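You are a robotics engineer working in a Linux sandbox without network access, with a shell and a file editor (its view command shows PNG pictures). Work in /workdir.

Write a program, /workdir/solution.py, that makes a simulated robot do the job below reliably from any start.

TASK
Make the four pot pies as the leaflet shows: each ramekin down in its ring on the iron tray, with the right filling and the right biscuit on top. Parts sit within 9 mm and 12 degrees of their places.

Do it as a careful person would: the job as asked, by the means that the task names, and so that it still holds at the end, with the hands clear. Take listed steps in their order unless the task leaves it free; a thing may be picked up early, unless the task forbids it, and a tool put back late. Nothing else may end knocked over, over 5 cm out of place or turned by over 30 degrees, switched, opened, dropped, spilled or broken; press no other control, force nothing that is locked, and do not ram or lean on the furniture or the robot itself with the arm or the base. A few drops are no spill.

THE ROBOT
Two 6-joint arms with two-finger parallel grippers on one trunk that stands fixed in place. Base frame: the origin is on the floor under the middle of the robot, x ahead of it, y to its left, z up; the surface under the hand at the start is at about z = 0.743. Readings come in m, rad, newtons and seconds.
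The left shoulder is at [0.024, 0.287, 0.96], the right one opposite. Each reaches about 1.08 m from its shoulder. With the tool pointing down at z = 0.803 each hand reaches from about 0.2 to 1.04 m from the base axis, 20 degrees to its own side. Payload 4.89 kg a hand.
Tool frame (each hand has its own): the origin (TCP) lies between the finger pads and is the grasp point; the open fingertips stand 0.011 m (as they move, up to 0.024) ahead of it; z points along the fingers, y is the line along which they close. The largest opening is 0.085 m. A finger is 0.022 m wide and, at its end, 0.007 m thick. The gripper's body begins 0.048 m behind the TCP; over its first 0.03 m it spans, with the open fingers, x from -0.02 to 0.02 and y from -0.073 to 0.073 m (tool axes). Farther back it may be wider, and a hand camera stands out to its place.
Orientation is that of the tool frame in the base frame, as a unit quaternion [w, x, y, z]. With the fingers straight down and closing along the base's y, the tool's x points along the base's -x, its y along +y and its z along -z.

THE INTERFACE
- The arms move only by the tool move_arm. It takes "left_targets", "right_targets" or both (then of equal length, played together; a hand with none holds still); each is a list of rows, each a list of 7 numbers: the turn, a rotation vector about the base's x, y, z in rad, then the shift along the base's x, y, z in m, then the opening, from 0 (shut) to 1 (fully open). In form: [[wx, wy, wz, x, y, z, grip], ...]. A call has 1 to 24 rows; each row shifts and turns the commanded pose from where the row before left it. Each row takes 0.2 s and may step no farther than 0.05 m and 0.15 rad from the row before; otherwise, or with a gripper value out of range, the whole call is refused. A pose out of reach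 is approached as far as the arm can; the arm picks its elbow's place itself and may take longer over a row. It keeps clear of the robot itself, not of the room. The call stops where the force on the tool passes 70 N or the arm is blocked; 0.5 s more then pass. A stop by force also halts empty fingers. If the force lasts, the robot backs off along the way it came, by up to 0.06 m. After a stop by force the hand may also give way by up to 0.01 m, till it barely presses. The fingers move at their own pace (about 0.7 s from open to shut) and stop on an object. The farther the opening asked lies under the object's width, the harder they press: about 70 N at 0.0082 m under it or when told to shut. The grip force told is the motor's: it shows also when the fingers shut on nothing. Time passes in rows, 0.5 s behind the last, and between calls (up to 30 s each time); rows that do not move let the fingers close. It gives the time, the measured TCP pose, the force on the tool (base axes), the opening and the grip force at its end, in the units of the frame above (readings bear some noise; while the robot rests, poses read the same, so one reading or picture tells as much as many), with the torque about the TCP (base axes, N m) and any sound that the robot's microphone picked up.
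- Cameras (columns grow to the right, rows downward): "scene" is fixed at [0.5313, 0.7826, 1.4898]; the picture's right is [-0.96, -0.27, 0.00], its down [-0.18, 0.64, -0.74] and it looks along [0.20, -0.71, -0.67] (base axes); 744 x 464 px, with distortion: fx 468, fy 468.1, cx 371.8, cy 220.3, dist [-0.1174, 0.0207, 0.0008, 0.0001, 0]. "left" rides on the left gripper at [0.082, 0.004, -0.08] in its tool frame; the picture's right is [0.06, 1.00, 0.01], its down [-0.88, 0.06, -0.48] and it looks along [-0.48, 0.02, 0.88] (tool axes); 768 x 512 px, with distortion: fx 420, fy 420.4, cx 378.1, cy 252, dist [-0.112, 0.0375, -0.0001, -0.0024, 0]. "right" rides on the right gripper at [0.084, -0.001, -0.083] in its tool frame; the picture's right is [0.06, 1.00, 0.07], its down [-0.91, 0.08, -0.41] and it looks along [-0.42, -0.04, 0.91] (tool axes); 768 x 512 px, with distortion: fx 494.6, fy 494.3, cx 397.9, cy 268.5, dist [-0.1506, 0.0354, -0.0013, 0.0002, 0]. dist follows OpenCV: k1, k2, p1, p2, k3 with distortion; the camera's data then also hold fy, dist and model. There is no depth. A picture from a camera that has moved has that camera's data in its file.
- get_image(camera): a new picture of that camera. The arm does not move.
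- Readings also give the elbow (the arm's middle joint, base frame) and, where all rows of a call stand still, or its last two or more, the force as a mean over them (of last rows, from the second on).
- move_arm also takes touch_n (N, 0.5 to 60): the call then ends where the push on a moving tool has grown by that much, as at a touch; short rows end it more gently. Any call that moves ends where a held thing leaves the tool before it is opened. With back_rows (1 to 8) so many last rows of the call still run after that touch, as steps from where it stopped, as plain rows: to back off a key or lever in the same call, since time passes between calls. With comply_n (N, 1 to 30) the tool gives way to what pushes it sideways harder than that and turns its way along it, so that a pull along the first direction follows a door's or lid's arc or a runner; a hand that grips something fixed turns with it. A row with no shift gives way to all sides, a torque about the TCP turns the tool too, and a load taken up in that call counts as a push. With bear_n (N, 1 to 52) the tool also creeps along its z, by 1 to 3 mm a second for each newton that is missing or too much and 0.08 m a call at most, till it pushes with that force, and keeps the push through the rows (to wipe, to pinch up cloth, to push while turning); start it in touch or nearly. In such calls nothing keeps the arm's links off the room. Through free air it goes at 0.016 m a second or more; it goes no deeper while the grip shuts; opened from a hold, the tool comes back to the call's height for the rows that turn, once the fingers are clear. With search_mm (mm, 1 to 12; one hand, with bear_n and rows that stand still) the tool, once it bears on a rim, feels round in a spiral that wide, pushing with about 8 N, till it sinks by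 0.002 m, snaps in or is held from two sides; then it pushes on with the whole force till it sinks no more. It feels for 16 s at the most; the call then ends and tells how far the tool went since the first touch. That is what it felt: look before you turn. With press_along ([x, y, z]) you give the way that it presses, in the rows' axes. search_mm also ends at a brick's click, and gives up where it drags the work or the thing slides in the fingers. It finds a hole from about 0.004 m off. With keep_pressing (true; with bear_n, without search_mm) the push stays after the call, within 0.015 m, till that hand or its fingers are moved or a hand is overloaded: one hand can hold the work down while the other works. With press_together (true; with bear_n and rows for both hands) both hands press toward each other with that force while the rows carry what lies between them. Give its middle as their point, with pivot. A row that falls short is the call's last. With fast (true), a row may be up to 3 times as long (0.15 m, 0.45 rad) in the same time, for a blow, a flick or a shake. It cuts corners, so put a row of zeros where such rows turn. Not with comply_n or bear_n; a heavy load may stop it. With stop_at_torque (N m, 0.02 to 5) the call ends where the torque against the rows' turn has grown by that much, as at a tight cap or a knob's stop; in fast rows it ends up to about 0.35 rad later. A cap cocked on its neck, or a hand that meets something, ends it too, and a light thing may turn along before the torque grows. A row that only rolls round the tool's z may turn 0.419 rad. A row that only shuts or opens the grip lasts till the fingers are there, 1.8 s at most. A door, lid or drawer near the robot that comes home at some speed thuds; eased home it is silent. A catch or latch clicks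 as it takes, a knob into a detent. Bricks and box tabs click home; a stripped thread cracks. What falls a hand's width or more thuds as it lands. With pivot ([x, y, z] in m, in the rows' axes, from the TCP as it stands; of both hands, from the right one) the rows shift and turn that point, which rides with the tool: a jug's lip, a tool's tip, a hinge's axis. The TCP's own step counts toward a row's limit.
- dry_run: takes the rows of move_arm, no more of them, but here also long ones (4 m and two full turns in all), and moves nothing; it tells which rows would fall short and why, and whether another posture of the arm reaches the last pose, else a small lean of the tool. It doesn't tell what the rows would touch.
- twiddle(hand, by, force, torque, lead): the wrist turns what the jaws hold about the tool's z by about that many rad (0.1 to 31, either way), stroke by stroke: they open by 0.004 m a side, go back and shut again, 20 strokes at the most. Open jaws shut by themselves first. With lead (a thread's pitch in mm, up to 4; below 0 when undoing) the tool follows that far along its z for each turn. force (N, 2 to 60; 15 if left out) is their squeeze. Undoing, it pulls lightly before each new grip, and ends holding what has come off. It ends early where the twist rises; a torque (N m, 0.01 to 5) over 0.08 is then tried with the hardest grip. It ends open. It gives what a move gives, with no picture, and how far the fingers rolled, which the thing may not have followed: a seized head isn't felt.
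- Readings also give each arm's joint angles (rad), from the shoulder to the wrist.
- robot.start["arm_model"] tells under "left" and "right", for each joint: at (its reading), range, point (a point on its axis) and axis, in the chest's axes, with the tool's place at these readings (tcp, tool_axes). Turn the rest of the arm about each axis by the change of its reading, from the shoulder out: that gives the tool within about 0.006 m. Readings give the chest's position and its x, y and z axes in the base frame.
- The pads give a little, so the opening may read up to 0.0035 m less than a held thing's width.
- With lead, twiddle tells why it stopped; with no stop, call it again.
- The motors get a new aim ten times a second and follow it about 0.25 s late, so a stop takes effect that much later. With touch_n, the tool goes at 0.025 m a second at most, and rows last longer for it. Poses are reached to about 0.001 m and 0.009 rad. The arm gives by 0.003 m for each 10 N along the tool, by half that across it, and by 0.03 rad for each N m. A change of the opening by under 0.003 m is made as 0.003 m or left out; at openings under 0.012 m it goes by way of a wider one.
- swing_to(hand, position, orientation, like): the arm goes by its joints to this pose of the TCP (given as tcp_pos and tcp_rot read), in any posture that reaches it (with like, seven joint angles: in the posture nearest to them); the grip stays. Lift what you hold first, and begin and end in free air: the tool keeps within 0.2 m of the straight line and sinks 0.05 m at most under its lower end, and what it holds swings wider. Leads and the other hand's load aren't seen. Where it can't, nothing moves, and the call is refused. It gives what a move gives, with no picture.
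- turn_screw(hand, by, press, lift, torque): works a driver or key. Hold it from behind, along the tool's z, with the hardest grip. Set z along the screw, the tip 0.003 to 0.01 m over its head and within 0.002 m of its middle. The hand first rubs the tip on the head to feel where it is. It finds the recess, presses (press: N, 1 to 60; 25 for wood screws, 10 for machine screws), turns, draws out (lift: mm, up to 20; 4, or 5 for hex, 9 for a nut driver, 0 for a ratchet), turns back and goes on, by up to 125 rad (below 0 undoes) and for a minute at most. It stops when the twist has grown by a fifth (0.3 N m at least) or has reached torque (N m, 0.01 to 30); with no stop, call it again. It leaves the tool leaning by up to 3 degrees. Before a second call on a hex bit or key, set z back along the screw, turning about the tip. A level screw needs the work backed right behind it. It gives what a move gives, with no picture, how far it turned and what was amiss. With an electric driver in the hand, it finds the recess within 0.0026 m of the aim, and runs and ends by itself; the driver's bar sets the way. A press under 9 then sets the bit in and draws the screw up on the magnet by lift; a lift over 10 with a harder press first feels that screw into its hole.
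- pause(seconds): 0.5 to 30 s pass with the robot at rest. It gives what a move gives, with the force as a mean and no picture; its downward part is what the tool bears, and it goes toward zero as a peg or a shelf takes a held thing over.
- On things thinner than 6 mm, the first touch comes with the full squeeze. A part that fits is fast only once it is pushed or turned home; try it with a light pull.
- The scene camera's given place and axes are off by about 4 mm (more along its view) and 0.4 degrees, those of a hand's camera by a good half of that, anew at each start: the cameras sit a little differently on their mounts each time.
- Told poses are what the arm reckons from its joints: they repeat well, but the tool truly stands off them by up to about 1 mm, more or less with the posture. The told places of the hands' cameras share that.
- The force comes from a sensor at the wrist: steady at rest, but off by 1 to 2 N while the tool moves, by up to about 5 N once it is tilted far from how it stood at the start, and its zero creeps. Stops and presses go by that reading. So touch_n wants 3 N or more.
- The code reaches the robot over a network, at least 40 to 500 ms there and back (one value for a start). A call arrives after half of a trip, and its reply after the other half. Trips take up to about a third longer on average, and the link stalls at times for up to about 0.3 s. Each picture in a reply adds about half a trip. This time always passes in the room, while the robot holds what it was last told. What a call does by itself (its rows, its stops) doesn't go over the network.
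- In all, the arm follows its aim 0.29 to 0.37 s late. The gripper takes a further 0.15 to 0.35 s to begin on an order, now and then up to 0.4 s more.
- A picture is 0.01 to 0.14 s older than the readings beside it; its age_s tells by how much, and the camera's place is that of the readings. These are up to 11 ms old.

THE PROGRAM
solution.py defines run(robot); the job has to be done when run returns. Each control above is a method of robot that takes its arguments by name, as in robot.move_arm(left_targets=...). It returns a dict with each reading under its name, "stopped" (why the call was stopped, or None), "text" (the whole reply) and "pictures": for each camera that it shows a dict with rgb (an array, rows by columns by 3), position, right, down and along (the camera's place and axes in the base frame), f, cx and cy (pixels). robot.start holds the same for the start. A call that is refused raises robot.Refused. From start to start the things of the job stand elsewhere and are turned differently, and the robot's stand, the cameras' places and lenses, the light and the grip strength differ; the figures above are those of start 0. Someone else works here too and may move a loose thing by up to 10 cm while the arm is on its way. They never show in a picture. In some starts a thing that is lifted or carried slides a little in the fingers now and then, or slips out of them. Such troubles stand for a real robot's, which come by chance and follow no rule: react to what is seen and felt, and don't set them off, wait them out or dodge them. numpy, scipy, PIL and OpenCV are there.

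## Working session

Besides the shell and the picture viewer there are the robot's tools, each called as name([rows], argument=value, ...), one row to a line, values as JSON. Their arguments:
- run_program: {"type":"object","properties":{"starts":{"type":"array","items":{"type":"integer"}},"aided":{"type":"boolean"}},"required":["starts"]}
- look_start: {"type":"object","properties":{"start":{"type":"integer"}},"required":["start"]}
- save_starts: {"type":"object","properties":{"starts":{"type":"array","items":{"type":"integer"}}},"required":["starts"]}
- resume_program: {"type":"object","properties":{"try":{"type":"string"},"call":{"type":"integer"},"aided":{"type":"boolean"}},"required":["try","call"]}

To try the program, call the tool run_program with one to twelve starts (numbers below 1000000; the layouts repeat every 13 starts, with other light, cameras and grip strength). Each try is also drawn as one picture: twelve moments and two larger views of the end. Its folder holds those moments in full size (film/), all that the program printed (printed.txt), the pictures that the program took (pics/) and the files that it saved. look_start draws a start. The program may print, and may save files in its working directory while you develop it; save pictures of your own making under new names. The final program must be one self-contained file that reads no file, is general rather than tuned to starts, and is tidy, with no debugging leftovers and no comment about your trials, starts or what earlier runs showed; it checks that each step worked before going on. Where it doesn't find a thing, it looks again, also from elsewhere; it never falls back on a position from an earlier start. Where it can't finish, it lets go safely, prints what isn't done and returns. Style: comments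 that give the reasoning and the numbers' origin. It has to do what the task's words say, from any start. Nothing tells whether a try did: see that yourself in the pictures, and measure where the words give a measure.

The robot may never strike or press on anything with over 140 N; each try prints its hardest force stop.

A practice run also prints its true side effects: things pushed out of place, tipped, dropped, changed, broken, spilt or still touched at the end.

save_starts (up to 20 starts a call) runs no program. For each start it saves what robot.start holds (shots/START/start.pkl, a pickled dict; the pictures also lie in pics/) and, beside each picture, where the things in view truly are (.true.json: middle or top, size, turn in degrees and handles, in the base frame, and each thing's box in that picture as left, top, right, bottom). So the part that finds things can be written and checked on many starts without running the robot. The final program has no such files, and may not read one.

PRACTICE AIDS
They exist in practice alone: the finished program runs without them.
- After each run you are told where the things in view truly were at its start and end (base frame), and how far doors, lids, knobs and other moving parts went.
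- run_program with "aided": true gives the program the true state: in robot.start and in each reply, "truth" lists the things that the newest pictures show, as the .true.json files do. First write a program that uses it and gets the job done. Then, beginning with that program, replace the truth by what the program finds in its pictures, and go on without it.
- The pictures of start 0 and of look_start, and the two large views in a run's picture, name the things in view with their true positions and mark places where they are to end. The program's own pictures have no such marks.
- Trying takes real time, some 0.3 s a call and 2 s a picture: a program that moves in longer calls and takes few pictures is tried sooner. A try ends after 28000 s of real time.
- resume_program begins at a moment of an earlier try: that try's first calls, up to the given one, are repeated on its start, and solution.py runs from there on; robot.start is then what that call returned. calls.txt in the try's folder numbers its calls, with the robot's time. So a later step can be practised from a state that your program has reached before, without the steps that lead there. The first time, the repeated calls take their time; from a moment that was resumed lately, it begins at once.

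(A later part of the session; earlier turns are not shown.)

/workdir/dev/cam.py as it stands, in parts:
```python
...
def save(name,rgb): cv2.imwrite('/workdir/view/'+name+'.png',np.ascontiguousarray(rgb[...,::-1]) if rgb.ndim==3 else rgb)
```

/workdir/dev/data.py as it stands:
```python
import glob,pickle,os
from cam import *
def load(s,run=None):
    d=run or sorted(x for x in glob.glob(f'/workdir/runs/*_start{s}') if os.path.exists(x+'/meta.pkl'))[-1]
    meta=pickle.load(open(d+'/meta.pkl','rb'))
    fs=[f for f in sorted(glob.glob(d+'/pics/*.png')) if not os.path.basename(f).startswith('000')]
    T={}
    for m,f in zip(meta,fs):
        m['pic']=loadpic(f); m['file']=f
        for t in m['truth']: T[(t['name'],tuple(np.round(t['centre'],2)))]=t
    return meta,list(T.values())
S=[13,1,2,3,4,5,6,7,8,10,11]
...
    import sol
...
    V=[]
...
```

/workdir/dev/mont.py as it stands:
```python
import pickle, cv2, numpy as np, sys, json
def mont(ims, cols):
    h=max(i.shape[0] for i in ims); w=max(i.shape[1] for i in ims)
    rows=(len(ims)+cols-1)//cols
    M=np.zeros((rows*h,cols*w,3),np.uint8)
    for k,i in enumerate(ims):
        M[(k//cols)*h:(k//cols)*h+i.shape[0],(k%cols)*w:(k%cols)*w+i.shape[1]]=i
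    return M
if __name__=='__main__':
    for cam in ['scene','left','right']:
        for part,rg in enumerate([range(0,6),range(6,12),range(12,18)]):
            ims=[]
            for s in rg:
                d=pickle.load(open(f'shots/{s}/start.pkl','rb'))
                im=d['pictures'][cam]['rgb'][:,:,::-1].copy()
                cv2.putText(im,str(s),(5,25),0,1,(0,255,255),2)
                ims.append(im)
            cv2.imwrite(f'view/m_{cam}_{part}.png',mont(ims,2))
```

View /workdir/view/a.png

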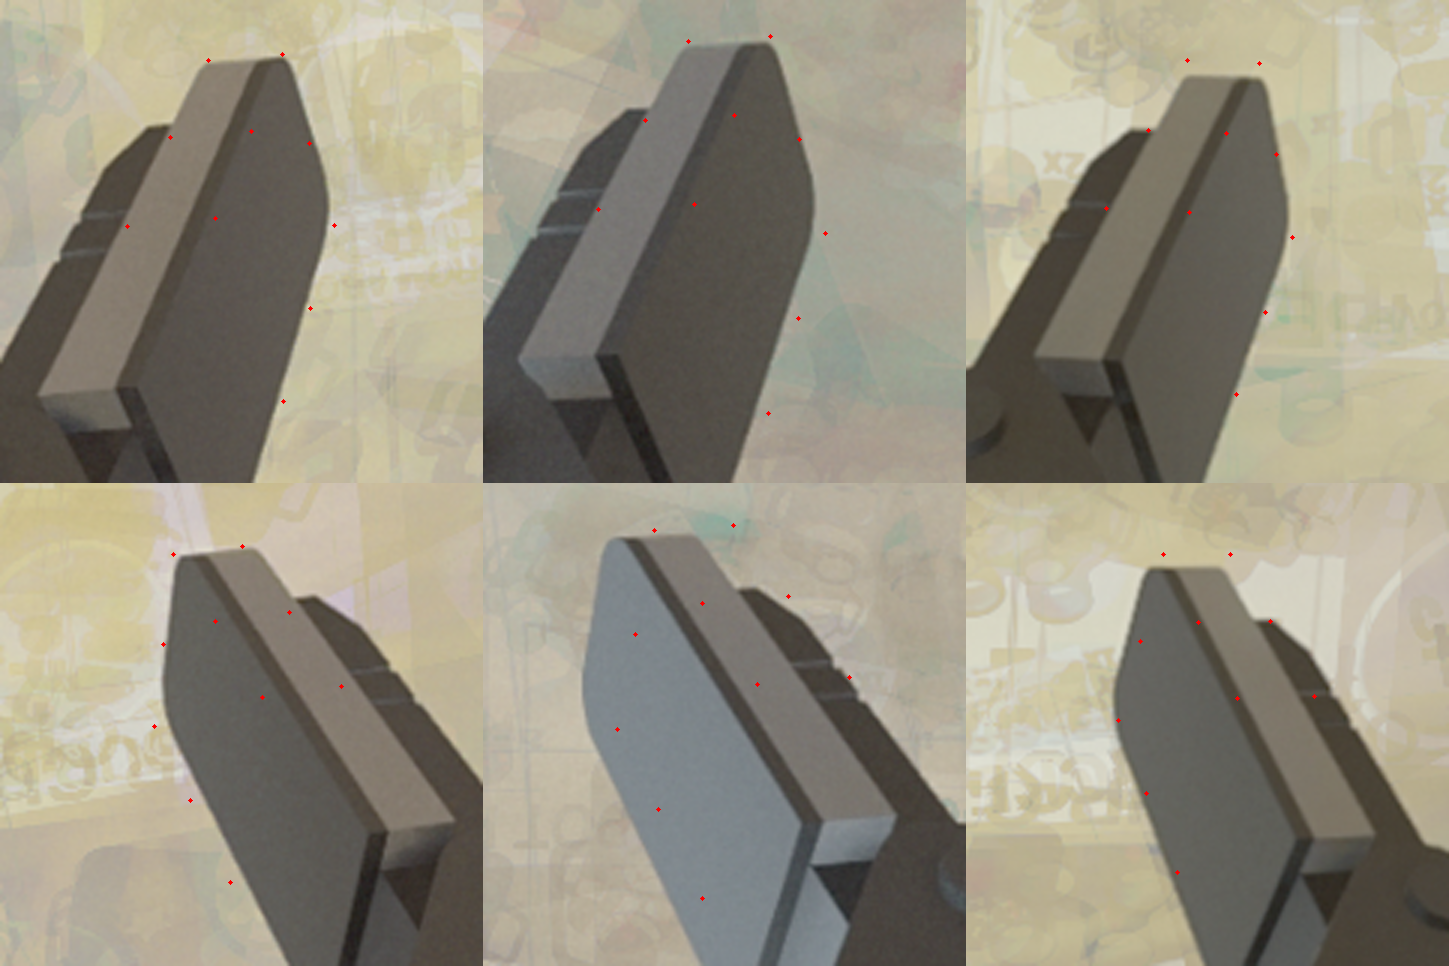

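```bash
cd /workdir; mkdir -p src; cat > src/00_head.py <<'E'
"""Make the four pot pies that the leaflet shows."""
import itertools
from dataclasses import dataclass, field, replace

import cv2
import numpy as np
from scipy import ndimage
from scipy.spatial.transform import Rotation

E
cat > src/10_camera.py <<'E'

# ---------------------------------------------------------------- geometry

UP = np.array([0.0, 0.0, 1.0])


def wrap(angle, period=2 * np.pi):
    """The angle nearest to zero that differs from this one by whole periods."""
    return (angle + period / 2) % period - period / 2


def rot_z(angle):
    c, s = np.cos(angle), np.sin(angle)
    return np.array([[c, -s, 0], [s, c, 0], [0, 0, 1.0]])


def rot_vec(vector):
    return cv2.Rodrigues(np.asarray(vector, float))[0]


def heading(angle):
    return np.array([np.cos(angle), np.sin(angle), 0.0])


def apart(a, b):
    """Distance between two places as seen from above."""
    return float(np.hypot(a[0] - b[0], a[1] - b[1]))


def arc(centre, radius, start=0.0, end=2 * np.pi):
    angles = np.linspace(start, end, 49)
    return np.c_[centre[0] + radius * np.cos(angles), centre[1] + radius * np.sin(angles)]


def trace(corners, count, z=0.0):
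    """An edge model of a polyline: evenly spaced rows of [point, unit tangent]."""
    corners = np.asarray(corners, float)
    if corners.shape[1] == 2:
        corners = np.c_[corners, np.full(len(corners), z)]
    run = np.r_[0, np.cumsum(np.linalg.norm(np.diff(corners, axis=0), axis=1))]
    step = run[-1] / count

    def at(offset):
        stations = (np.arange(count) + offset) * step
        return np.stack([np.interp(stations, run, column) for column in corners.T], 1)

    tangents = at(0.8) - at(0.2)
    return np.stack([at(0.5), tangents / np.linalg.norm(tangents, axis=1, keepdims=True)], 1)


def placed(edges, position, axes):
    """An edge model turned and shifted into the base frame."""
    moved = edges @ axes.T
    moved[:, 0] += position
    return moved


# ---------------------------------------------------------------- the gripper's shape

MAX_OPENING = 0.085
PAD_HALF_WIDTH = 0.011
PAD_THICKNESS = 0.0075


def tip_ahead(opening):
    """How far the fingertips stand ahead of the TCP.

    The fingers swing on 57 mm links, so they advance on a circle as they shut:
    from 10.4 mm when open to 24 mm, as the data sheet says and touching a table confirms.
    """
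    sideways = 0.0376 - (MAX_OPENING - opening) / 2
    return np.sqrt(0.05715 ** 2 - sideways ** 2) - 0.0326


def finger_boxes(opening):
    """Corners (tool frame) of boxes round each finger's pad, back and knuckle."""
    inner, tip = opening / 2, tip_ahead(opening)
    spans = [(PAD_HALF_WIDTH, 0.0, PAD_THICKNESS, 0.0, 0.038),
             (0.009, 0.0, 0.015, 0.005, 0.04),
             (0.02, -0.002, 0.034, 0.037, 0.056),
             (0.02, -0.016, 0.034, 0.052, 0.07)]
    return [np.array(list(itertools.product((-x, x), (side * (inner + y0), side * (inner + y1)),
                                            (tip - z0, tip - z1))))
            for side in (-1, 1) for x, y0, y1, z0, z1 in spans]


def pad_edges(opening):
    """The straight edges of both pads that the hand camera sees against the background."""
    x, tip = PAD_HALF_WIDTH, tip_ahead(opening)
    edges = []
    for side in (-1, 1):
        inner, outer = side * opening / 2, side * (opening / 2 + PAD_THICKNESS)
        # The pads' corners are rounded, so the outline crosses them a millimetre further in.
        corner_x, corner_z = x - 0.0006, tip - 0.0012
        edges += [trace([[0.006, inner, tip], [-0.006, inner, tip]], 8),
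                  trace([[-x, inner, tip - 0.005], [-x, inner, tip - 0.028]], 14),
                  trace([[x, outer, tip - 0.004], [x, outer, tip - 0.007]], 3),
                  trace([[corner_x, inner + side * 0.001, corner_z],
                         [corner_x, outer - side * 0.001, corner_z]], 8)]
    return np.concatenate(edges)


# ---------------------------------------------------------------- pictures

class View:
    """A picture together with its camera."""

    def __init__(self, picture, tool=None, opening=None, mount=np.zeros(6)):
        """tool is the (position, axes) of the hand that carries the camera, and mount the
        camera's error on that hand: a shift and a rotation vector in tool axes."""
        self.rgb = np.asarray(picture["rgb"])
        self.position = np.array(picture["position"], float)
        self.axes = np.array([picture["right"], picture["down"], picture["along"]], float)
        self.focal = np.array([picture["f"], picture.get("fy", picture["f"])])
        self.centre = np.array([picture["cx"], picture["cy"]])
        self.distortion = np.array(picture.get("dist", np.zeros(5)), float)
        self.tool, self.opening = tool, opening
        # In logarithms an edge is as strong in shadow as in light, whatever the colour cast.
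        # The 12 grey levels keep the grain in black areas from counting.
        self.log = np.log(cv2.GaussianBlur(self.rgb.astype(np.float32), (0, 0), 0.9) + 12)
        self.clear = np.zeros(self.rgb.shape[:2], np.uint8)
        self.clear[3:-3, 3:-3] = 1
        if tool is not None:
            self.position += tool[1] @ mount[:3]
            self.axes = self.axes @ rot_vec(tool[1] @ mount[3:]).T
        if opening is not None:
            for box in finger_boxes(opening):
                self.hide(tool[0] + box @ tool[1].T)

    def hide(self, points):
        """Stop trusting the pixels that a convex body covers."""
        hull = cv2.convexHull(self.project(points).round().astype(np.int32))
        cv2.fillConvexPoly(self.clear, hull, 0)
        cv2.polylines(self.clear, [hull], True, 0, 7)

    def project(self, points):
        local = (np.asarray(points) - self.position) @ self.axes.T
        flat = local[..., :2] / np.maximum(local[..., 2:], 1e-3)
        x, y = np.moveaxis(np.clip(flat, -10, 10), -1, 0)
        k1, k2, p1, p2, k3 = self.distortion
        r2 = np.minimum(x * x + y * y, 2.2)  # the lens formula holds only out to the corners
        gain = 1 + r2 * (k1 + r2 * (k2 + r2 * k3))
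        bent = np.stack([x * gain + 2 * p1 * x * y + p2 * (r2 + 2 * x * x),
                         y * gain + p1 * (r2 + 2 * y * y) + 2 * p2 * x * y], -1)
        return bent * self.focal + self.centre

    def sees(self, points):
        return sample(self.clear, self.project(points), cv2.INTER_NEAREST) > 0

    def colours(self, points):
        """Log colours at those of the points that are in view."""
        return sample(self.log, self.project(points))[self.sees(points)]


def sample(image, pixels, method=cv2.INTER_LINEAR):
    """The image's values at a list or a grid of pixels; zero outside the image."""
    grid = pixels.astype(np.float32).reshape(len(pixels), -1, 2)
    return cv2.remap(image, grid, None, method).reshape(pixels.shape[:-1] + image.shape[2:])


def nearest_edges(view, edges, span):
    """Look up to span metres to either side of each model edge for an edge in the picture.

    Gives the pixels found, the normals along which they were sought, which model edges
    are in view, and which of these found an edge.
    """
    pixels = view.project(edges[:, 0])
    along = view.project(edges[:, 0] + 1e-4 * edges[:, 1]) - pixels
    along /= np.linalg.norm(along, axis=1, keepdims=True) + 1e-12
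    normals = along[:, ::-1] * [1, -1]
    distance = np.median(np.linalg.norm(edges[:, 0] - view.position, axis=1))
    reach = max(2, int(round(span * view.focal[0] / distance)))
    steps = np.arange(-reach - 2, reach + 3)
    lines = pixels[:, None] + steps[:, None] * normals[:, None]
    profile = sum(sample(view.log, lines + k * along[:, None]) for k in (-1.5, 0, 1.5)) / 3
    slope = np.linalg.norm(profile[:, 2:] - profile[:, :-2], axis=2)
    before, here, after = slope[:, :-2], slope[:, 1:-1], slope[:, 2:]
    clear = sample(view.clear, lines, cv2.INTER_NEAREST)[:, 2:-2] > 0
    # Grain and wood figure give slopes up to about 0.025. The root lets a faint edge
    # close by win over a strong one farther off.
    peak = (here >= before) & (here > after) & (here > 0.03) & clear
    merit = peak * np.sqrt(here) * np.exp(-(steps[2:-2] / reach) ** 2)
    best = (np.arange(len(edges)), merit.argmax(1))
    bend = np.minimum(before[best] - 2 * here[best] + after[best], -1e-6)
    offset = steps[2:-2][best[1]] + np.clip((before[best] - after[best]) / (2 * bend), -1, 1)
    in_view = clear[:, reach]
    return pixels + offset[:, None] * normals, normals, in_view, in_view & peak[best]


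def fit_edges(views, model, guess, doubt, spans):
    """Adjust parameters until the edges model(parameters) lie on edges in the pictures.

    doubt is how far each parameter may plausibly be from its guess, spans the shrinking
    search widths. Gives the parameters, the share of the edges in view that found support
    and the share of all edges that is in view.
    """
    guess, doubt = np.array(guess, float), np.array(doubt, float)
    change = np.zeros(len(guess))  # in units of doubt
    for span in spans:
        matches = [nearest_edges(view, model(guess + change * doubt), span) for view in views]
        found = np.concatenate([match[3] for match in matches])

        def misses(trial):
            points = model(guess + trial * doubt)[:, 0]
            return np.concatenate([((view.project(points) - match[0]) * match[1]).sum(1)
                                   for view, match in zip(views, matches)])[found]

        miss = misses(change)
        if len(miss) < 8:
            return guess, 0.0, 0.0
        slopes = np.stack([misses(change + 0.01 * axis) - miss for axis in np.eye(len(guess))], 1) / 0.01
        for _ in range(4):
            # Cauchy weights: edges that belong to something else lose their say.
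            weights = 1 / (1 + (miss / max(0.8, 1.5 * np.median(np.abs(miss)))) ** 2)
            step = np.linalg.solve((slopes.T * weights) @ slopes + np.eye(len(guess)),
                                   -(slopes.T * weights) @ miss - change)
            change, miss = change + step, miss + slopes @ step
    in_view = np.concatenate([match[2] for match in matches])
    return guess + change * doubt, (np.abs(miss) < 1.5).sum() / in_view.sum(), in_view.mean()


def calibrate_mount(pictures, tool, opening):
    """A hand camera's error on its mount, from where it sees its own finger pads.

    The pictures share one opening; tool is the hand's pose for the first of them. Their
    per-pixel upper quartile keeps the dark fingers sharp and blurs the rest to a bright ground.
    """
    blend = np.percentile([picture["rgb"] for picture in pictures], 75, axis=0)
    view = View({**pictures[0], "rgb": blend})
    eye = tool[1].T @ (view.position - tool[0])
    pads = pad_edges(opening)

    def model(mount):  # moving the camera looks the same as moving the pads the other way
        back = rot_vec(-mount[3:])
        return placed(placed(pads, eye - back @ (eye + mount[:3]), back), *tool)

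    # The data sheet gives about 2.5 mm and 0.25 degrees.
    mount, support, _ = fit_edges([view], model, np.zeros(6), [0.003] * 3 + [0.002] * 3,
                                  [0.008, 0.006, 0.004, 0.002, 0.001, 0.001])
    return mount if support > 0.7 else None
E
cat > build.sh <<'E'
#!/bin/sh
cd /workdir; cat src/*.py > dev/sol.py; [ "$1" = go ] && cp dev/sol.py solution.py; true
E
chmod +x build.sh; ./build.sh; cat >> dev/data.py <<'E'
def views(s,calib=True,run=None):
    import sol
    meta,T=load(s,run); mounts={}
    for h in ('left','right'):
        ms=[m for m in meta if m['hand']==h and m['tag']=='survey']
        mounts[h]=sol.calibrate_mount([m['pic'] for m in ms],(ms[0]['p'],ms[0]['R']),ms[0]['w']) if calib else np.zeros(6)
    V=[]
    for m in meta:
        v=sol.View(m['pic'],(m['p'],m['R']),m['w'],mounts[m['hand']]); v.tag=m['tag']; v.hand=m['hand']; V.append(v)
    return V,T,mounts
def find(T,n): return [t for t in T if n in t['name']]
np.set_printoptions(precision=2,suppress=True,linewidth=200)
E
cd dev; python3 - <<'E'
from data import *
from sol import *
from mont import mont
for s in S:
    out=[]
    for calib in (False,True):
        V,T,mo=views(s,calib); sc=find(T,'tray')[0]['size'][0]/0.291
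        for h,names in (('left',['red ramekin','blue ramekin']),('right',['gravy filling','vegetable filling'])):
            E=[]
            for v in V:
                if v.hand==h and v.tag in names:
                    t=min(find(T,v.tag),key=lambda t:np.linalg.norm(t['centre']-v.tool[0]))
                    e=np.concatenate([trace(arc((0,0),r*sc),60) for r in ([0.0368,0.0338] if h=='left' else [0.0272])])
                    g=np.array([*t['centre'][:2],t['foot_top_z'][1]])
                    x,sup,_=max((fit_edges([v],lambda x:placed(e,x,np.eye(3)),g+[dx,dy,0],[.01]*3,[.003,.002,.001,.001]) for dx in (-.003,0,.003) for dy in (-.003,0,.003)),key=lambda r:r[1])
                    E.append([*(x-g)*1000,sup])
            out.append(np.mean(E,0).round(1) if E else None)
    print(s,(mo['left']*1000).round(1),(mo['right']*1000).round(1)); print('      raw',*out[:2],' cal',*out[2:])
V,T,mo=views(3)
save('a',mont([(v.rgb*(0.5+0.5*v.clear[...,None])+(1-v.clear[...,None])*[60,0,0]).astype(np.uint8)[250:] for v in (V[0],V[8])],2))
E
```

```text
13 [-1.8 -0.4  0.5  0.1  0.8  0.1] [ 4.5 -1.9  0.4  0.6  0.9 -1.2]
      raw [-2.8  0.1  0.2  1. ] [3.8 2.4 0.9 1. ]  cal [-1.1 -0.4 -0.3  1. ] [-0.5 -0.1  0.2  1. ]
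1 [-1.4  0.7  1.1  0.5  1.  -0.9] [ 4.2 -0.3 -0.7  0.2  0.3 -0. ]
      raw None [ 3.2  1.5 -1.6  1. ]  cal None [-0.7 -0.2 -0.9  1. ]
2 [-0.1  1.2 -0.2 -0.3  0.8  0.2] [ 0.8  0.9 -2.6  0.1  1.1 -0.2]
      raw [-1.8 -1.5  0.5  1. ] [ 0.9  0.1 -3.8  0.9]  cal [-1.6 -0.2  0.6  1. ] [-0.2  0.9 -1.3  0.9]Traceback (most recent call last):
  File "<stdin>", line 7, in <module>
  File "/workdir/dev/data.py", line 21, in views
    v=sol.View(m['pic'],(m['p'],m['R']),m['w'],mounts[m['hand']]); v.tag=m['tag']; v.hand=m['hand']; V.append(v)
  File "/workdir/dev/sol.py", line 133, in __init__
    self.position += tool[1] @ mount[:3]
                               ~~~~~^^^^
TypeError: 'NoneType' object is not subscriptable
```

View /workdir/view/a.png

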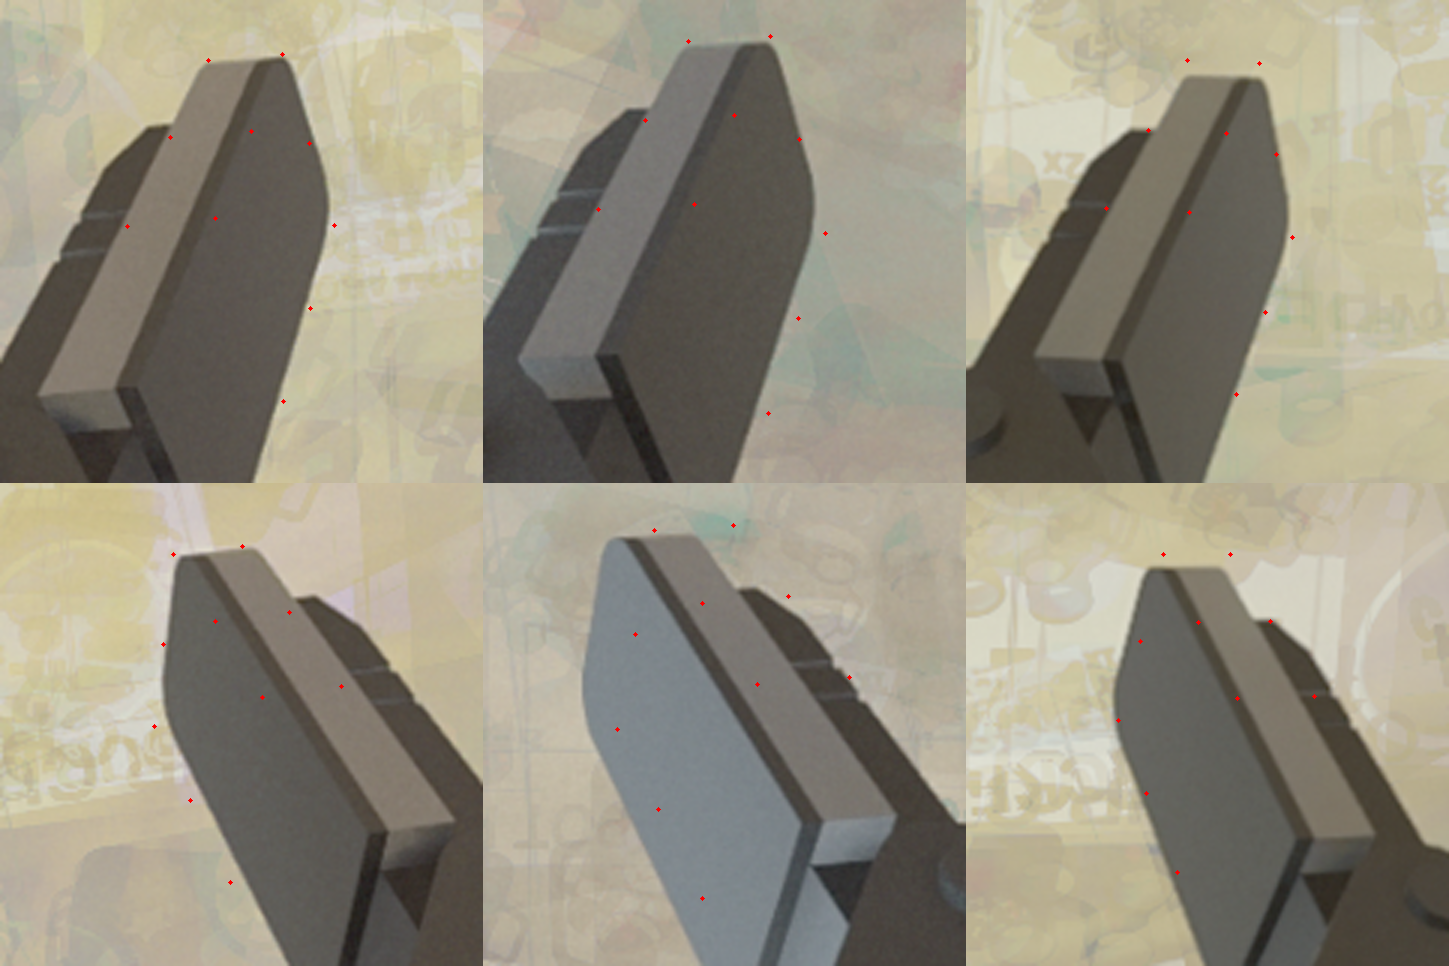

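```bash
cd /workdir; python3 - <<'E'
import re
p='src/10_camera.py'; s=open(p).read()
s=s.replace("""    profile = sum(sample(view.log, lines + k * along[:, None]) for k in (-1.5, 0, 1.5)) / 3
""","""    # Back from logarithms here, which would shift a blurred edge towards its dark side.
    profile = np.exp(sum(sample(view.log, lines + k * along[:, None]) for k in (-1.5, 0, 1.5)) / 3)
    profile /= profile.mean(1, keepdims=True)
""")
s=s.replace("""    # The data sheet gives about 2.5 mm and 0.25 degrees.
    mount, support, _ = fit_edges([view], model, np.zeros(6), [0.003] * 3 + [0.002] * 3,
                                  [0.008, 0.006, 0.004, 0.002, 0.001, 0.001])
    return mount if support > 0.7 else None""","""    # The data sheet gives about 2.5 mm and 0.25 degrees. That is enough to mistake one
    # edge of a pad for another, hence several first guesses.
    fits = [fit_edges([view], model, [x, y, 0, 0, 0, 0], [0.004] * 3 + [0.002] * 3,
                      [0.004, 0.003, 0.002, 0.001, 0.001])
            for x, y in itertools.product((0, -0.004, 0.004), repeat=2)]
    mount, support, _ = max(fits, key=lambda fit: fit[1])
    return mount if support > 0.75 else None""")
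open(p,'w').write(s)
E
./build.sh; cd dev; cat > t_cal.py <<'E'
from data import *
from sol import *
from mont import mont
A={False:[],True:[]}; M=[]
for s in S:
    out=[]
    for calib in (False,True):
        V,T,mo=views(s,calib); sc=find(T,'tray')[0]['size'][0]/0.291
        for h,names in (('left',['red ramekin','blue ramekin','white ramekin']),('right',['gravy filling','vegetable filling'])):
            E=[]
            for v in V:
                if v.hand==h and v.tag in names:
                    t=min(find(T,v.tag),key=lambda t:np.linalg.norm(t['centre']-v.tool[0]))
                    e=np.concatenate([trace(arc((0,0),r*sc),60) for r in ([0.0368,0.0338] if h=='left' else [0.0272])])
                    g=np.array([*t['centre'][:2],t['foot_top_z'][1]])
                    x,sup,_=max((fit_edges([v],lambda x:placed(e,x,np.eye(3)),g+[dx,dy,0],[.01]*3,[.003,.002,.001,.001]) for dx in (-.003,0,.003) for dy in (-.003,0,.003)),key=lambda r:r[1])
                    E.append([*(x-g)*1000,sup])
            out.append(np.mean(E,0).round(1)); A[calib].append(np.mean(E,0))
    M+=[mo['left'],mo['right']]
    print(s,(mo['left'][:3]*1000).round(1),(mo['right'][:3]*1000).round(1),' cal',*out[2:])
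for k in A: 
    a=np.array(A[k]); print(k,a[::2].mean(0),a[::2].std(0),a[1::2].mean(0),a[1::2].std(0))
print(np.mean(M,0)*1000,np.std(M,0)*1000)
V,T,mo=views(3)
save('a',mont([(v.rgb*(0.5+0.5*v.clear[...,None])+(1-v.clear[...,None])*[60,0,0]).astype(np.uint8)[250:] for v in (V[0],V[8])],2))
E
python3 t_cal.py
```

```text
13 [-1.6 -0.4  0.1] [ 4.7 -1.9  0.1]  cal [-1.4 -0.3  0.1  1. ] [-0.4 -0.   0.2  1. ]Traceback (most recent call last):
  File "/workdir/dev/t_cal.py", line 8, in <module>
    V,T,mo=views(s,calib); sc=find(T,'tray')[0]['size'][0]/0.291
           ~~~~~^^^^^^^^^
  File "/workdir/dev/data.py", line 21, in views
    v=sol.View(m['pic'],(m['p'],m['R']),m['w'],mounts[m['hand']]); v.tag=m['tag']; v.hand=m['hand']; V.append(v)
  File "/workdir/dev/sol.py", line 133, in __init__
    self.position += tool[1] @ mount[:3]
                               ~~~~~^^^^
TypeError: 'NoneType' object is not subscriptable
```

```bash
cd /workdir/dev; python3 - <<'E'
from data import *
import sol
from sol import *
orig=sol.fit_edges; rec=[]
def fe(views,model,*a):
    r=orig(views,model,*a); rec.append((r,views[0],model)); return r
sol.fit_edges=fe
R=[]
for s in S:
    meta,T=load(s)
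    for h in ('left','right'):
        rec.clear(); ms=[m for m in meta if m['hand']==h and m['tag']=='survey']
        calibrate_mount([m['pic'] for m in ms],(ms[0]['p'],ms[0]['R']),ms[0]['w'])
        r,v,model=max(rec,key=lambda r:r[0][1]); e=model(r[0]); m=nearest_edges(v,e,0.001)
        miss=((v.project(e[:,0])-m[0])*m[1]).sum(1); miss[~m[3]]=np.nan
        g=[np.nanmean(x) for x in np.split(miss,np.cumsum([8,7,7,3,8,8,7,7,3]))]; R.append(g)
        print(s,h[0],ms[0]['w'],round(r[1],2),(r[0]*1000).round(1),np.round(g,1))
print(np.nanmean(R,0))
E
```

```text
13 l 0.0852 0.91 [-1.6 -0.4  0.1 -0.   0.8  0.2] [-0.9  0.8  0.8 -2.1 -0.5  0.8 -0.8 -0.8  1.9  0.4]
13 r 0.0852 0.9 [ 4.7 -1.9  0.1  0.7  0.8 -1.2] [-0.6  1.3  1.4 -2.1 -0.2  0.9 -0.8 -0.8  2.1  0.8]
1 l 0.0851 0.91 [-1.1  0.6  0.5  0.7  1.1 -1.1] [-0.9  1.   0.9 -2.4 -0.3  0.8 -0.9 -0.9  2.3  0.7]
1 r 0.0851 0.72 [ 4.2 -0.4 -0.9 -0.   0.2  0.2] [-0.1  2.   2.1 -0.9 -0.1 -0.  -1.9  nan  0.8 -0. ]
2 l 0.0852 0.91 [ 0.1  1.3 -0.6 -0.3  0.8  0.2] [-0.9  0.9  0.8 -1.8 -0.5  0.8 -0.7 -0.8  2.   0.3]
2 r 0.0852 0.91 [ 1.   0.9 -2.9 -0.   1.   0. ] [-1.   0.8  1.  -2.2 -0.5  0.8 -0.9 -0.7  2.1  0.4]
3 l 0.0851 0.91 [ 2.5 -1.2  3.3 -0.2  0.9  0.4] [-0.8  0.7  0.7 -2.3 -0.7  0.8 -0.8 -0.7  2.   0.8]
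3 r 0.0851 0.91 [ 2.   1.9 -4.5 -0.4  0.8  0.5] [-1.   0.9  0.7 -2.3 -0.7  1.3 -0.6 -0.7  0.5  0.4]
4 l 0.0851 0.91 [ 2.5  1.6  0.3  2.2  1.1 -2.8] [-1.3  1.   1.1 -2.1 -0.2  0.6 -0.7 -0.8  2.1  0.9]
4 r 0.0851 0.92 [ 0.6 -1.3  1.3 -0.3  1.2  0.4] [-0.8  0.9  1.  -1.6 -0.6  0.7 -0.8 -1.   1.6  0.4]
5 l 0.0853 0.91 [ 1.   0.5 -1.5 -0.4  0.4  0.5] [-1.1  0.4  0.4 -2.7 -0.4  1.3 -0.4 -0.4  2.3  0.2]
5 r 0.0853 0.91 [ 3.9 -1.2 -1.5 -1.1  1.2  1.5] [-0.9  0.8  0.9 -2.6 -0.7  1.1 -1.  -1.   1.8  0.4]
6 l 0.0853 0.81 [ 2.  -0.8 -7.  -1.5  0.6  0.8] [-0.2  1.7  1.5 -1.  -0.2  0.9 -1.  -1.   2.   0.4]
6 r 0.0853 0.81 [ 2.9  0.4 -0.3 -0.7  0.5  0.8] [-0.4  1.2  1.3 -1.7 -0.4  0.4 -1.5 -1.6  1.   0.2]
7 l 0.0853 0.91 [-0.6 -0.3 -0.9 -1.3  1.2  1.8] [-0.8  0.8  0.9 -2.1 -0.8  0.9 -1.1 -1.1  1.7  0.3]
7 r 0.0853 0.91 [ 0.6 -1.1 -1.   1.   1.  -1. ] [-0.9  0.9  0.9 -2.1 -0.3  0.8 -0.9 -0.9  1.7  0.7]
8 l 0.0852 0.82 [ 0.9 -2.8 -1.   2.   0.7 -1.7] [-0.9  1.   1.  -2.  -0.2  0.3 -1.6 -1.6  1.4  0.4]
8 r 0.0852 0.91 [ 2.3  0.2 -2.6 -0.9  0.9  1.1] [-0.8  0.9  0.8 -1.9 -0.7  0.9 -0.8 -0.9  2.1  0.3]
10 l 0.0853 0.91 [ 3.7  1.8 -3.4 -0.7  1.   0.8] [-1.   0.9  1.  -2.3 -0.7  0.9 -0.8 -0.7  2.6  0.3]
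10 r 0.0853 0.91 [-1.3  0.2 -0.1 -0.5  1.2  0.4] [-0.8  1.   0.8 -1.6 -0.6  0.9 -0.8 -1.   2.2  0.4]
11 l 0.0851 0.91 [ 1.6 -0.4 -2.2  1.5  0.8 -1.9] [-1.3  0.7  0.8 -2.8 -0.1  0.7 -0.9 -0.6  2.3  1.1]
11 r 0.0851 0.79 [-0.3  2.2 -1.6 -1.2  0.5  1.5] [-0.5  0.7  0.3 -2.2 -0.8  2.3 -0.2 -0.5  2.6  0. ]
[-0.8   0.97  0.96 -2.04 -0.46  0.87 -0.9  -0.89  1.86  0.43]<stdin>:16: RuntimeWarning: Mean of empty slice
```

```bash
cd /workdir/dev; python3 - <<'E' 2>&1 | grep -v Warn
from data import *
import sol
from sol import *
from scipy.optimize import least_squares
def pads(opening,q):
    xf,dt,th,cz,dy=np.array(q)/1000; x=.011; tip=tip_ahead(opening)+dt; edges=[]
    for side in (-1, 1):
        inner, outer = side * (opening / 2+dy), side * (opening / 2 + dy+0.0075+th)
        corner_x, corner_z = x - 0.0006, tip - 0.0012+cz
        edges += [trace([[0.006, inner, tip], [-0.006, inner, tip]], 8),
                  trace([[-x-xf, inner, tip - 0.005], [-x-xf, inner, tip - 0.028]], 14),
                  trace([[x+xf, outer, tip - 0.004], [x+xf, outer, tip - 0.007]], 3),
                  trace([[corner_x, inner + side * 0.001, corner_z],[corner_x, outer - side * 0.001, corner_z]], 8)]
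    return np.concatenate(edges)
orig=sol.fit_edges; rec=[]
def fe(views,model,*a):
    r=orig(views,model,*a); rec.append((r,views[0],model)); return r
sol.fit_edges=fe
D=[]
for s in S:
    meta,T=load(s)
    for h in ('left','right'):
        rec.clear(); ms=[m for m in meta if m['hand']==h and m['tag']=='survey']
        tool=(ms[0]['p'],ms[0]['R'])
        calibrate_mount([m['pic'] for m in ms],tool,ms[0]['w'])
        r,v,model=max(rec,key=lambda r:r[0][1]); m=nearest_edges(v,model(r[0]),0.0015)
        D.append((v,tool,ms[0]['w'],m,r[0]))
def res(p):
    out=[]
    for (v,tool,w,m,_),mo in zip(D,p[5:].reshape(-1,6)/1000):
        eye = tool[1].T @ (v.position - tool[0]); back=rot_vec(-mo[3:])
        e=placed(placed(pads(w,p[:5]), eye - back @ (eye + mo[:3]), back), *tool)
        out+=[((v.project(e[:,0])-m[0])*m[1]).sum(1)[m[3]],mo/[.002,.002,.003,.003,.003,.003]]
    return np.concatenate(out)
r=least_squares(res,np.r_[np.zeros(5),np.concatenate([d[4] for d in D])*1000],loss='soft_l1',diff_step=None,max_nfev=12)
print(r.x[:5],r.x[5:].reshape(-1,6).mean(0),r.x[5:].reshape(-1,6).std(0),np.median(np.abs(r.fun)))
E
```

```text
[-0.15  0.36 -1.09 -1.62 -0.55] [-0.06 -0.01 -0.1  -0.11 -0.04  0.02] [1.64 1.22 2.04 1.85 0.35 1.72] 0.07544046746786265
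```

```bash
cd /workdir; python3 - <<'E'
p='src/10_camera.py'; s=open(p).read()
a=s.index('def pad_edges'); b=s.index('# ---------------------------------------------------------------- pictures')
s=s[:a]+'''def pad_edges(opening):
    """The straight edges of both pads that the hand camera sees against the background.

    Measured in hand camera pictures: the rubber stands 0.55 mm inside the told opening, a pad
    is 6.4 mm thick, and the outline crosses its rounded corner 2.8 mm short of the tip.
    """
    x, tip = 0.01085, tip_ahead(opening) + 0.00035
    corner_x, corner_z = 0.0104, tip - 0.0028
    edges = []
    for side in (-1, 1):
        inner = side * (opening / 2 - 0.00055)
        outer = inner + side * 0.0064
        edges += [trace([[0.006, inner, tip], [-0.006, inner, tip]], 8),
                  trace([[-x, inner, tip - 0.005], [-x, inner, tip - 0.028]], 14),
                  trace([[x, outer, tip - 0.004], [x, outer, tip - 0.007]], 3),
                  trace([[corner_x, inner + side * 0.001, corner_z],
                         [corner_x, outer - side * 0.001, corner_z]], 8)]
    return np.concatenate(edges)


'''+s[b:]
s=s.replace("PAD_THICKNESS = 0.0075","PAD_THICKNESS = 0.007").replace("[0.004] * 3 + [0.002] * 3","[0.004] * 3 + [0.006] * 3")
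open(p,'w').write(s)
E
./build.sh; cd dev; python3 t_cal.py
```

```text
13 [-3.  -0.4  1.2] [ 2.9 -1.8  1.2]  cal [ 0.3 -0.5 -0.8  1. ] [ 1.4  0.2 -0.8  1. ]
1 [-2.5  0.5  1.5] [ 1.9 -0.2  0.6]  cal [ 0.1 -1.6 -0.5  0.8] [ 1.7  0.6 -2.8  0.9]
2 [-1.3  1.2  0.6] [-0.3  1.2 -1.7]  cal [ 0.7 -0.9  0.2  1. ] [ 1.2  1.1 -1.4  0.9]
3 [ 1.  -1.   4.4] [ 0.8  1.9 -3.5]  cal [ 1.  -0.9 -0.3  0.9] [ 0.5 -0.1 -1.4  1. ]
4 [1.  1.5 1.2] [-0.8 -1.2  2.5]  cal [ 0.9 -0.7  0.3  1. ] [ 0.5 -0.3 -2.2  1. ]
5 [-0.3  0.6 -0.7] [ 2.5 -1.1 -0.4]  cal [ 0.8 -0.5 -1.2  0.9] [0.3 0.6 1.2 0.9]
6 [ 0.5 -0.9 -5.5] [0.9 0.5 0.9]  cal [ 1.3 -0.6  0.5  0.9] [ 0.8 -0.2 -2.9  0.9]
7 [-1.8 -0.2  0.3] [-0.8 -1.   0.1]  cal [ 0.8 -0.4  0.9  1. ] [0.5 0.9 0.9 1. ]
8 [-0.7 -2.9  0.3] [ 0.8  0.1 -1.5]  cal [ 0.3 -0.5 -0.4  1. ] [ 1.  -1.1 -0.7  1. ]
10 [ 2.2  1.9 -2.3] [-2.6 -0.1  1.2]  cal [ 1.1  0.6 -0.9  1. ] [ 0.8 -0.7 -2.4  0.9]
11 [ 0.2 -0.2 -1.3] [-1.4  1.9 -0.7]  cal [ 0.8  0.6 -1.4  1. ] [ 1.3  0.2 -1.7  1. ]
False [ 0.31 -0.25 -0.42  0.94] [1.87 1.34 2.48 0.04] [ 1.17  0.01 -1.24  0.94] [1.61 1.79 1.9  0.02]
True [ 0.73 -0.48 -0.33  0.93] [0.35 0.59 0.7  0.05] [ 0.91  0.09 -1.3   0.95] [0.43 0.64 1.3  0.02]
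[-0.04  0.01 -0.08 -0.01 -0.21  0.13] [1.63 1.25 2.03 2.1  0.77 1.78]
```

```bash
cd /workdir; python3 - <<'E'
p='src/10_camera.py'; s=open(p).read()
s=s.replace("""    x, tip = 0.01085, tip_ahead(opening) + 0.00035
    corner_x, corner_z = 0.0104, tip - 0.0028""","""    far, near, tip = -0.0101, 0.0116, tip_ahead(opening) + 0.00035
    corner_x, corner_z = 0.0112, tip - 0.0028""")
s=s.replace("[[-x, inner, tip - 0.005], [-x, inner, tip - 0.028]]","[[far, inner, tip - 0.005], [far, inner, tip - 0.028]]").replace("[[x, outer, tip - 0.004], [x, outer, tip - 0.007]]","[[near, outer, tip - 0.004], [near, outer, tip - 0.007]]")
open(p,'w').write(s)
E
./build.sh
cd dev; cat > t_shape.py <<'E'
from data import *
from sol import *
from mont import mont
def rrect(a,b,r):
    c=np.concatenate([arc((sx*(a-r),sy*(b-r)),r,k*np.pi/2,(k+1)*np.pi/2) for k,(sx,sy) in enumerate([(1,1),(-1,1),(-1,-1),(1,-1)])]); return np.r_[c,c[:1]]
def top(v,c,z,half,res,yaw):
    n=int(round(half/res)); g=np.arange(-n,n+1)*res; U,V=np.meshgrid(g,-g)
    P=np.stack([U,V,0*U],-1)@rot_z(yaw).T+[c[0],c[1],z]
    return sample(v.rgb,v.project(P))
R={}; ims={}
for s in S:
    V,T,mo=views(s); t=find(T,'tray')[0]; sc=t['size'][0]/0.291; z0=find(T,'board')[0]['foot_top_z'][0]
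    g=[*t['centre'][:2],z0+0.004,np.radians(t['yaw'])]
    x,sup,_=fit_edges(V,lambda x:placed(trace(rrect(*x[4:]*sc),160),x[:3],rot_z(x[3])),g+[.11,.104,.025],[.005,.005,.005,.05,.01,.01,.01],[.006,.004,.002,.001])
    R.setdefault('plate',[]).append([*(x[:2]-g[:2])*1000,(x[2]-z0)*1000,np.degrees(x[3]-g[3]),*x[4:]*1000,sup]); pose=x
    Vt=[v for v in V if v.tag=='tray']
    f=lambda x:placed(np.concatenate([trace(arc((a*x[0]*sc,b*x[1]*sc),r*sc),40,x[4]*sc) for a in (-1,1) for b in (-1,1) for r in x[2:4]]),[*pose[:2],z0],rot_z(pose[3]))
    x,sup,_=fit_edges(Vt,f,[.053,.05,.037,.041,.013],[.005]*5,[.002,.002,.001,.001])
    R.setdefault('rings',[]).append([*x*1000,sup])
    for name,rs in [('ramekin',[.0368,.0338]),('gravy',[.0272]),('veg',[.0272]),('round',[.0263])]:
        for t in find(T,name):
            g=[*t['centre'][:2],t['foot_top_z'][1]]
            x,sup,_=fit_edges(V,lambda x:placed(np.concatenate([trace(arc((0,0),r*sc),60) for r in x[3:]]),x[:3],np.eye(3)),g+rs,[.005]*(3+len(rs)),[.002,.001,.001])
            R.setdefault(name,[]).append([*(x[:3]-g)*1000,*x[3:]*1000,sup,t['size'][0]/sc*1000,t['size'][2]/sc*1000])
    for v in V:
        if 'biscuit' in v.tag:
            t=min(find(T,v.tag),key=lambda t:np.linalg.norm(t['centre']-v.tool[0]))
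            ims.setdefault(v.tag,[]).append(top(v,t['centre'],t['foot_top_z'][1],0.035*sc,0.00025*sc,np.radians(t['yaw'])))
for k in R: print(k,np.mean(R[k],0),np.std(R[k],0))
save('a',mont([i for k in ims for i in ims[k][:3]+[np.mean(ims[k],0).astype(np.uint8)]],4))
E
python3 t_shape.py
```

```text
plate [  0.27  -0.34   2.21   0.13 112.61 104.87  30.63   0.9 ] [0.71 0.54 0.81 0.32 0.26 0.25 0.5  0.05]
rings [52.33 49.59 36.99 40.9  12.47  0.67] [0.54 0.37 0.44 0.18 0.84 0.04]
ramekin [ 0.1  -0.31 -0.85 36.96 33.75  0.92 74.12 41.28] [0.59 0.65 0.88 0.59 0.36 0.06 0.29 0.33]
gravy [ 0.27 -0.09 -1.48 27.27  0.9  55.12 27.25] [0.67 0.75 0.78 0.13 0.05 0.27 0.23]
veg [-0.04 -0.14 -1.46 27.25  0.93 55.12 27.25] [0.78 0.85 0.76 0.08 0.06 0.27 0.23]
round [-0.26 -0.23 -1.68 25.79  0.81 53.62 18.55] [0.59 0.61 0.98 0.51 0.07 0.27 0.35]
```

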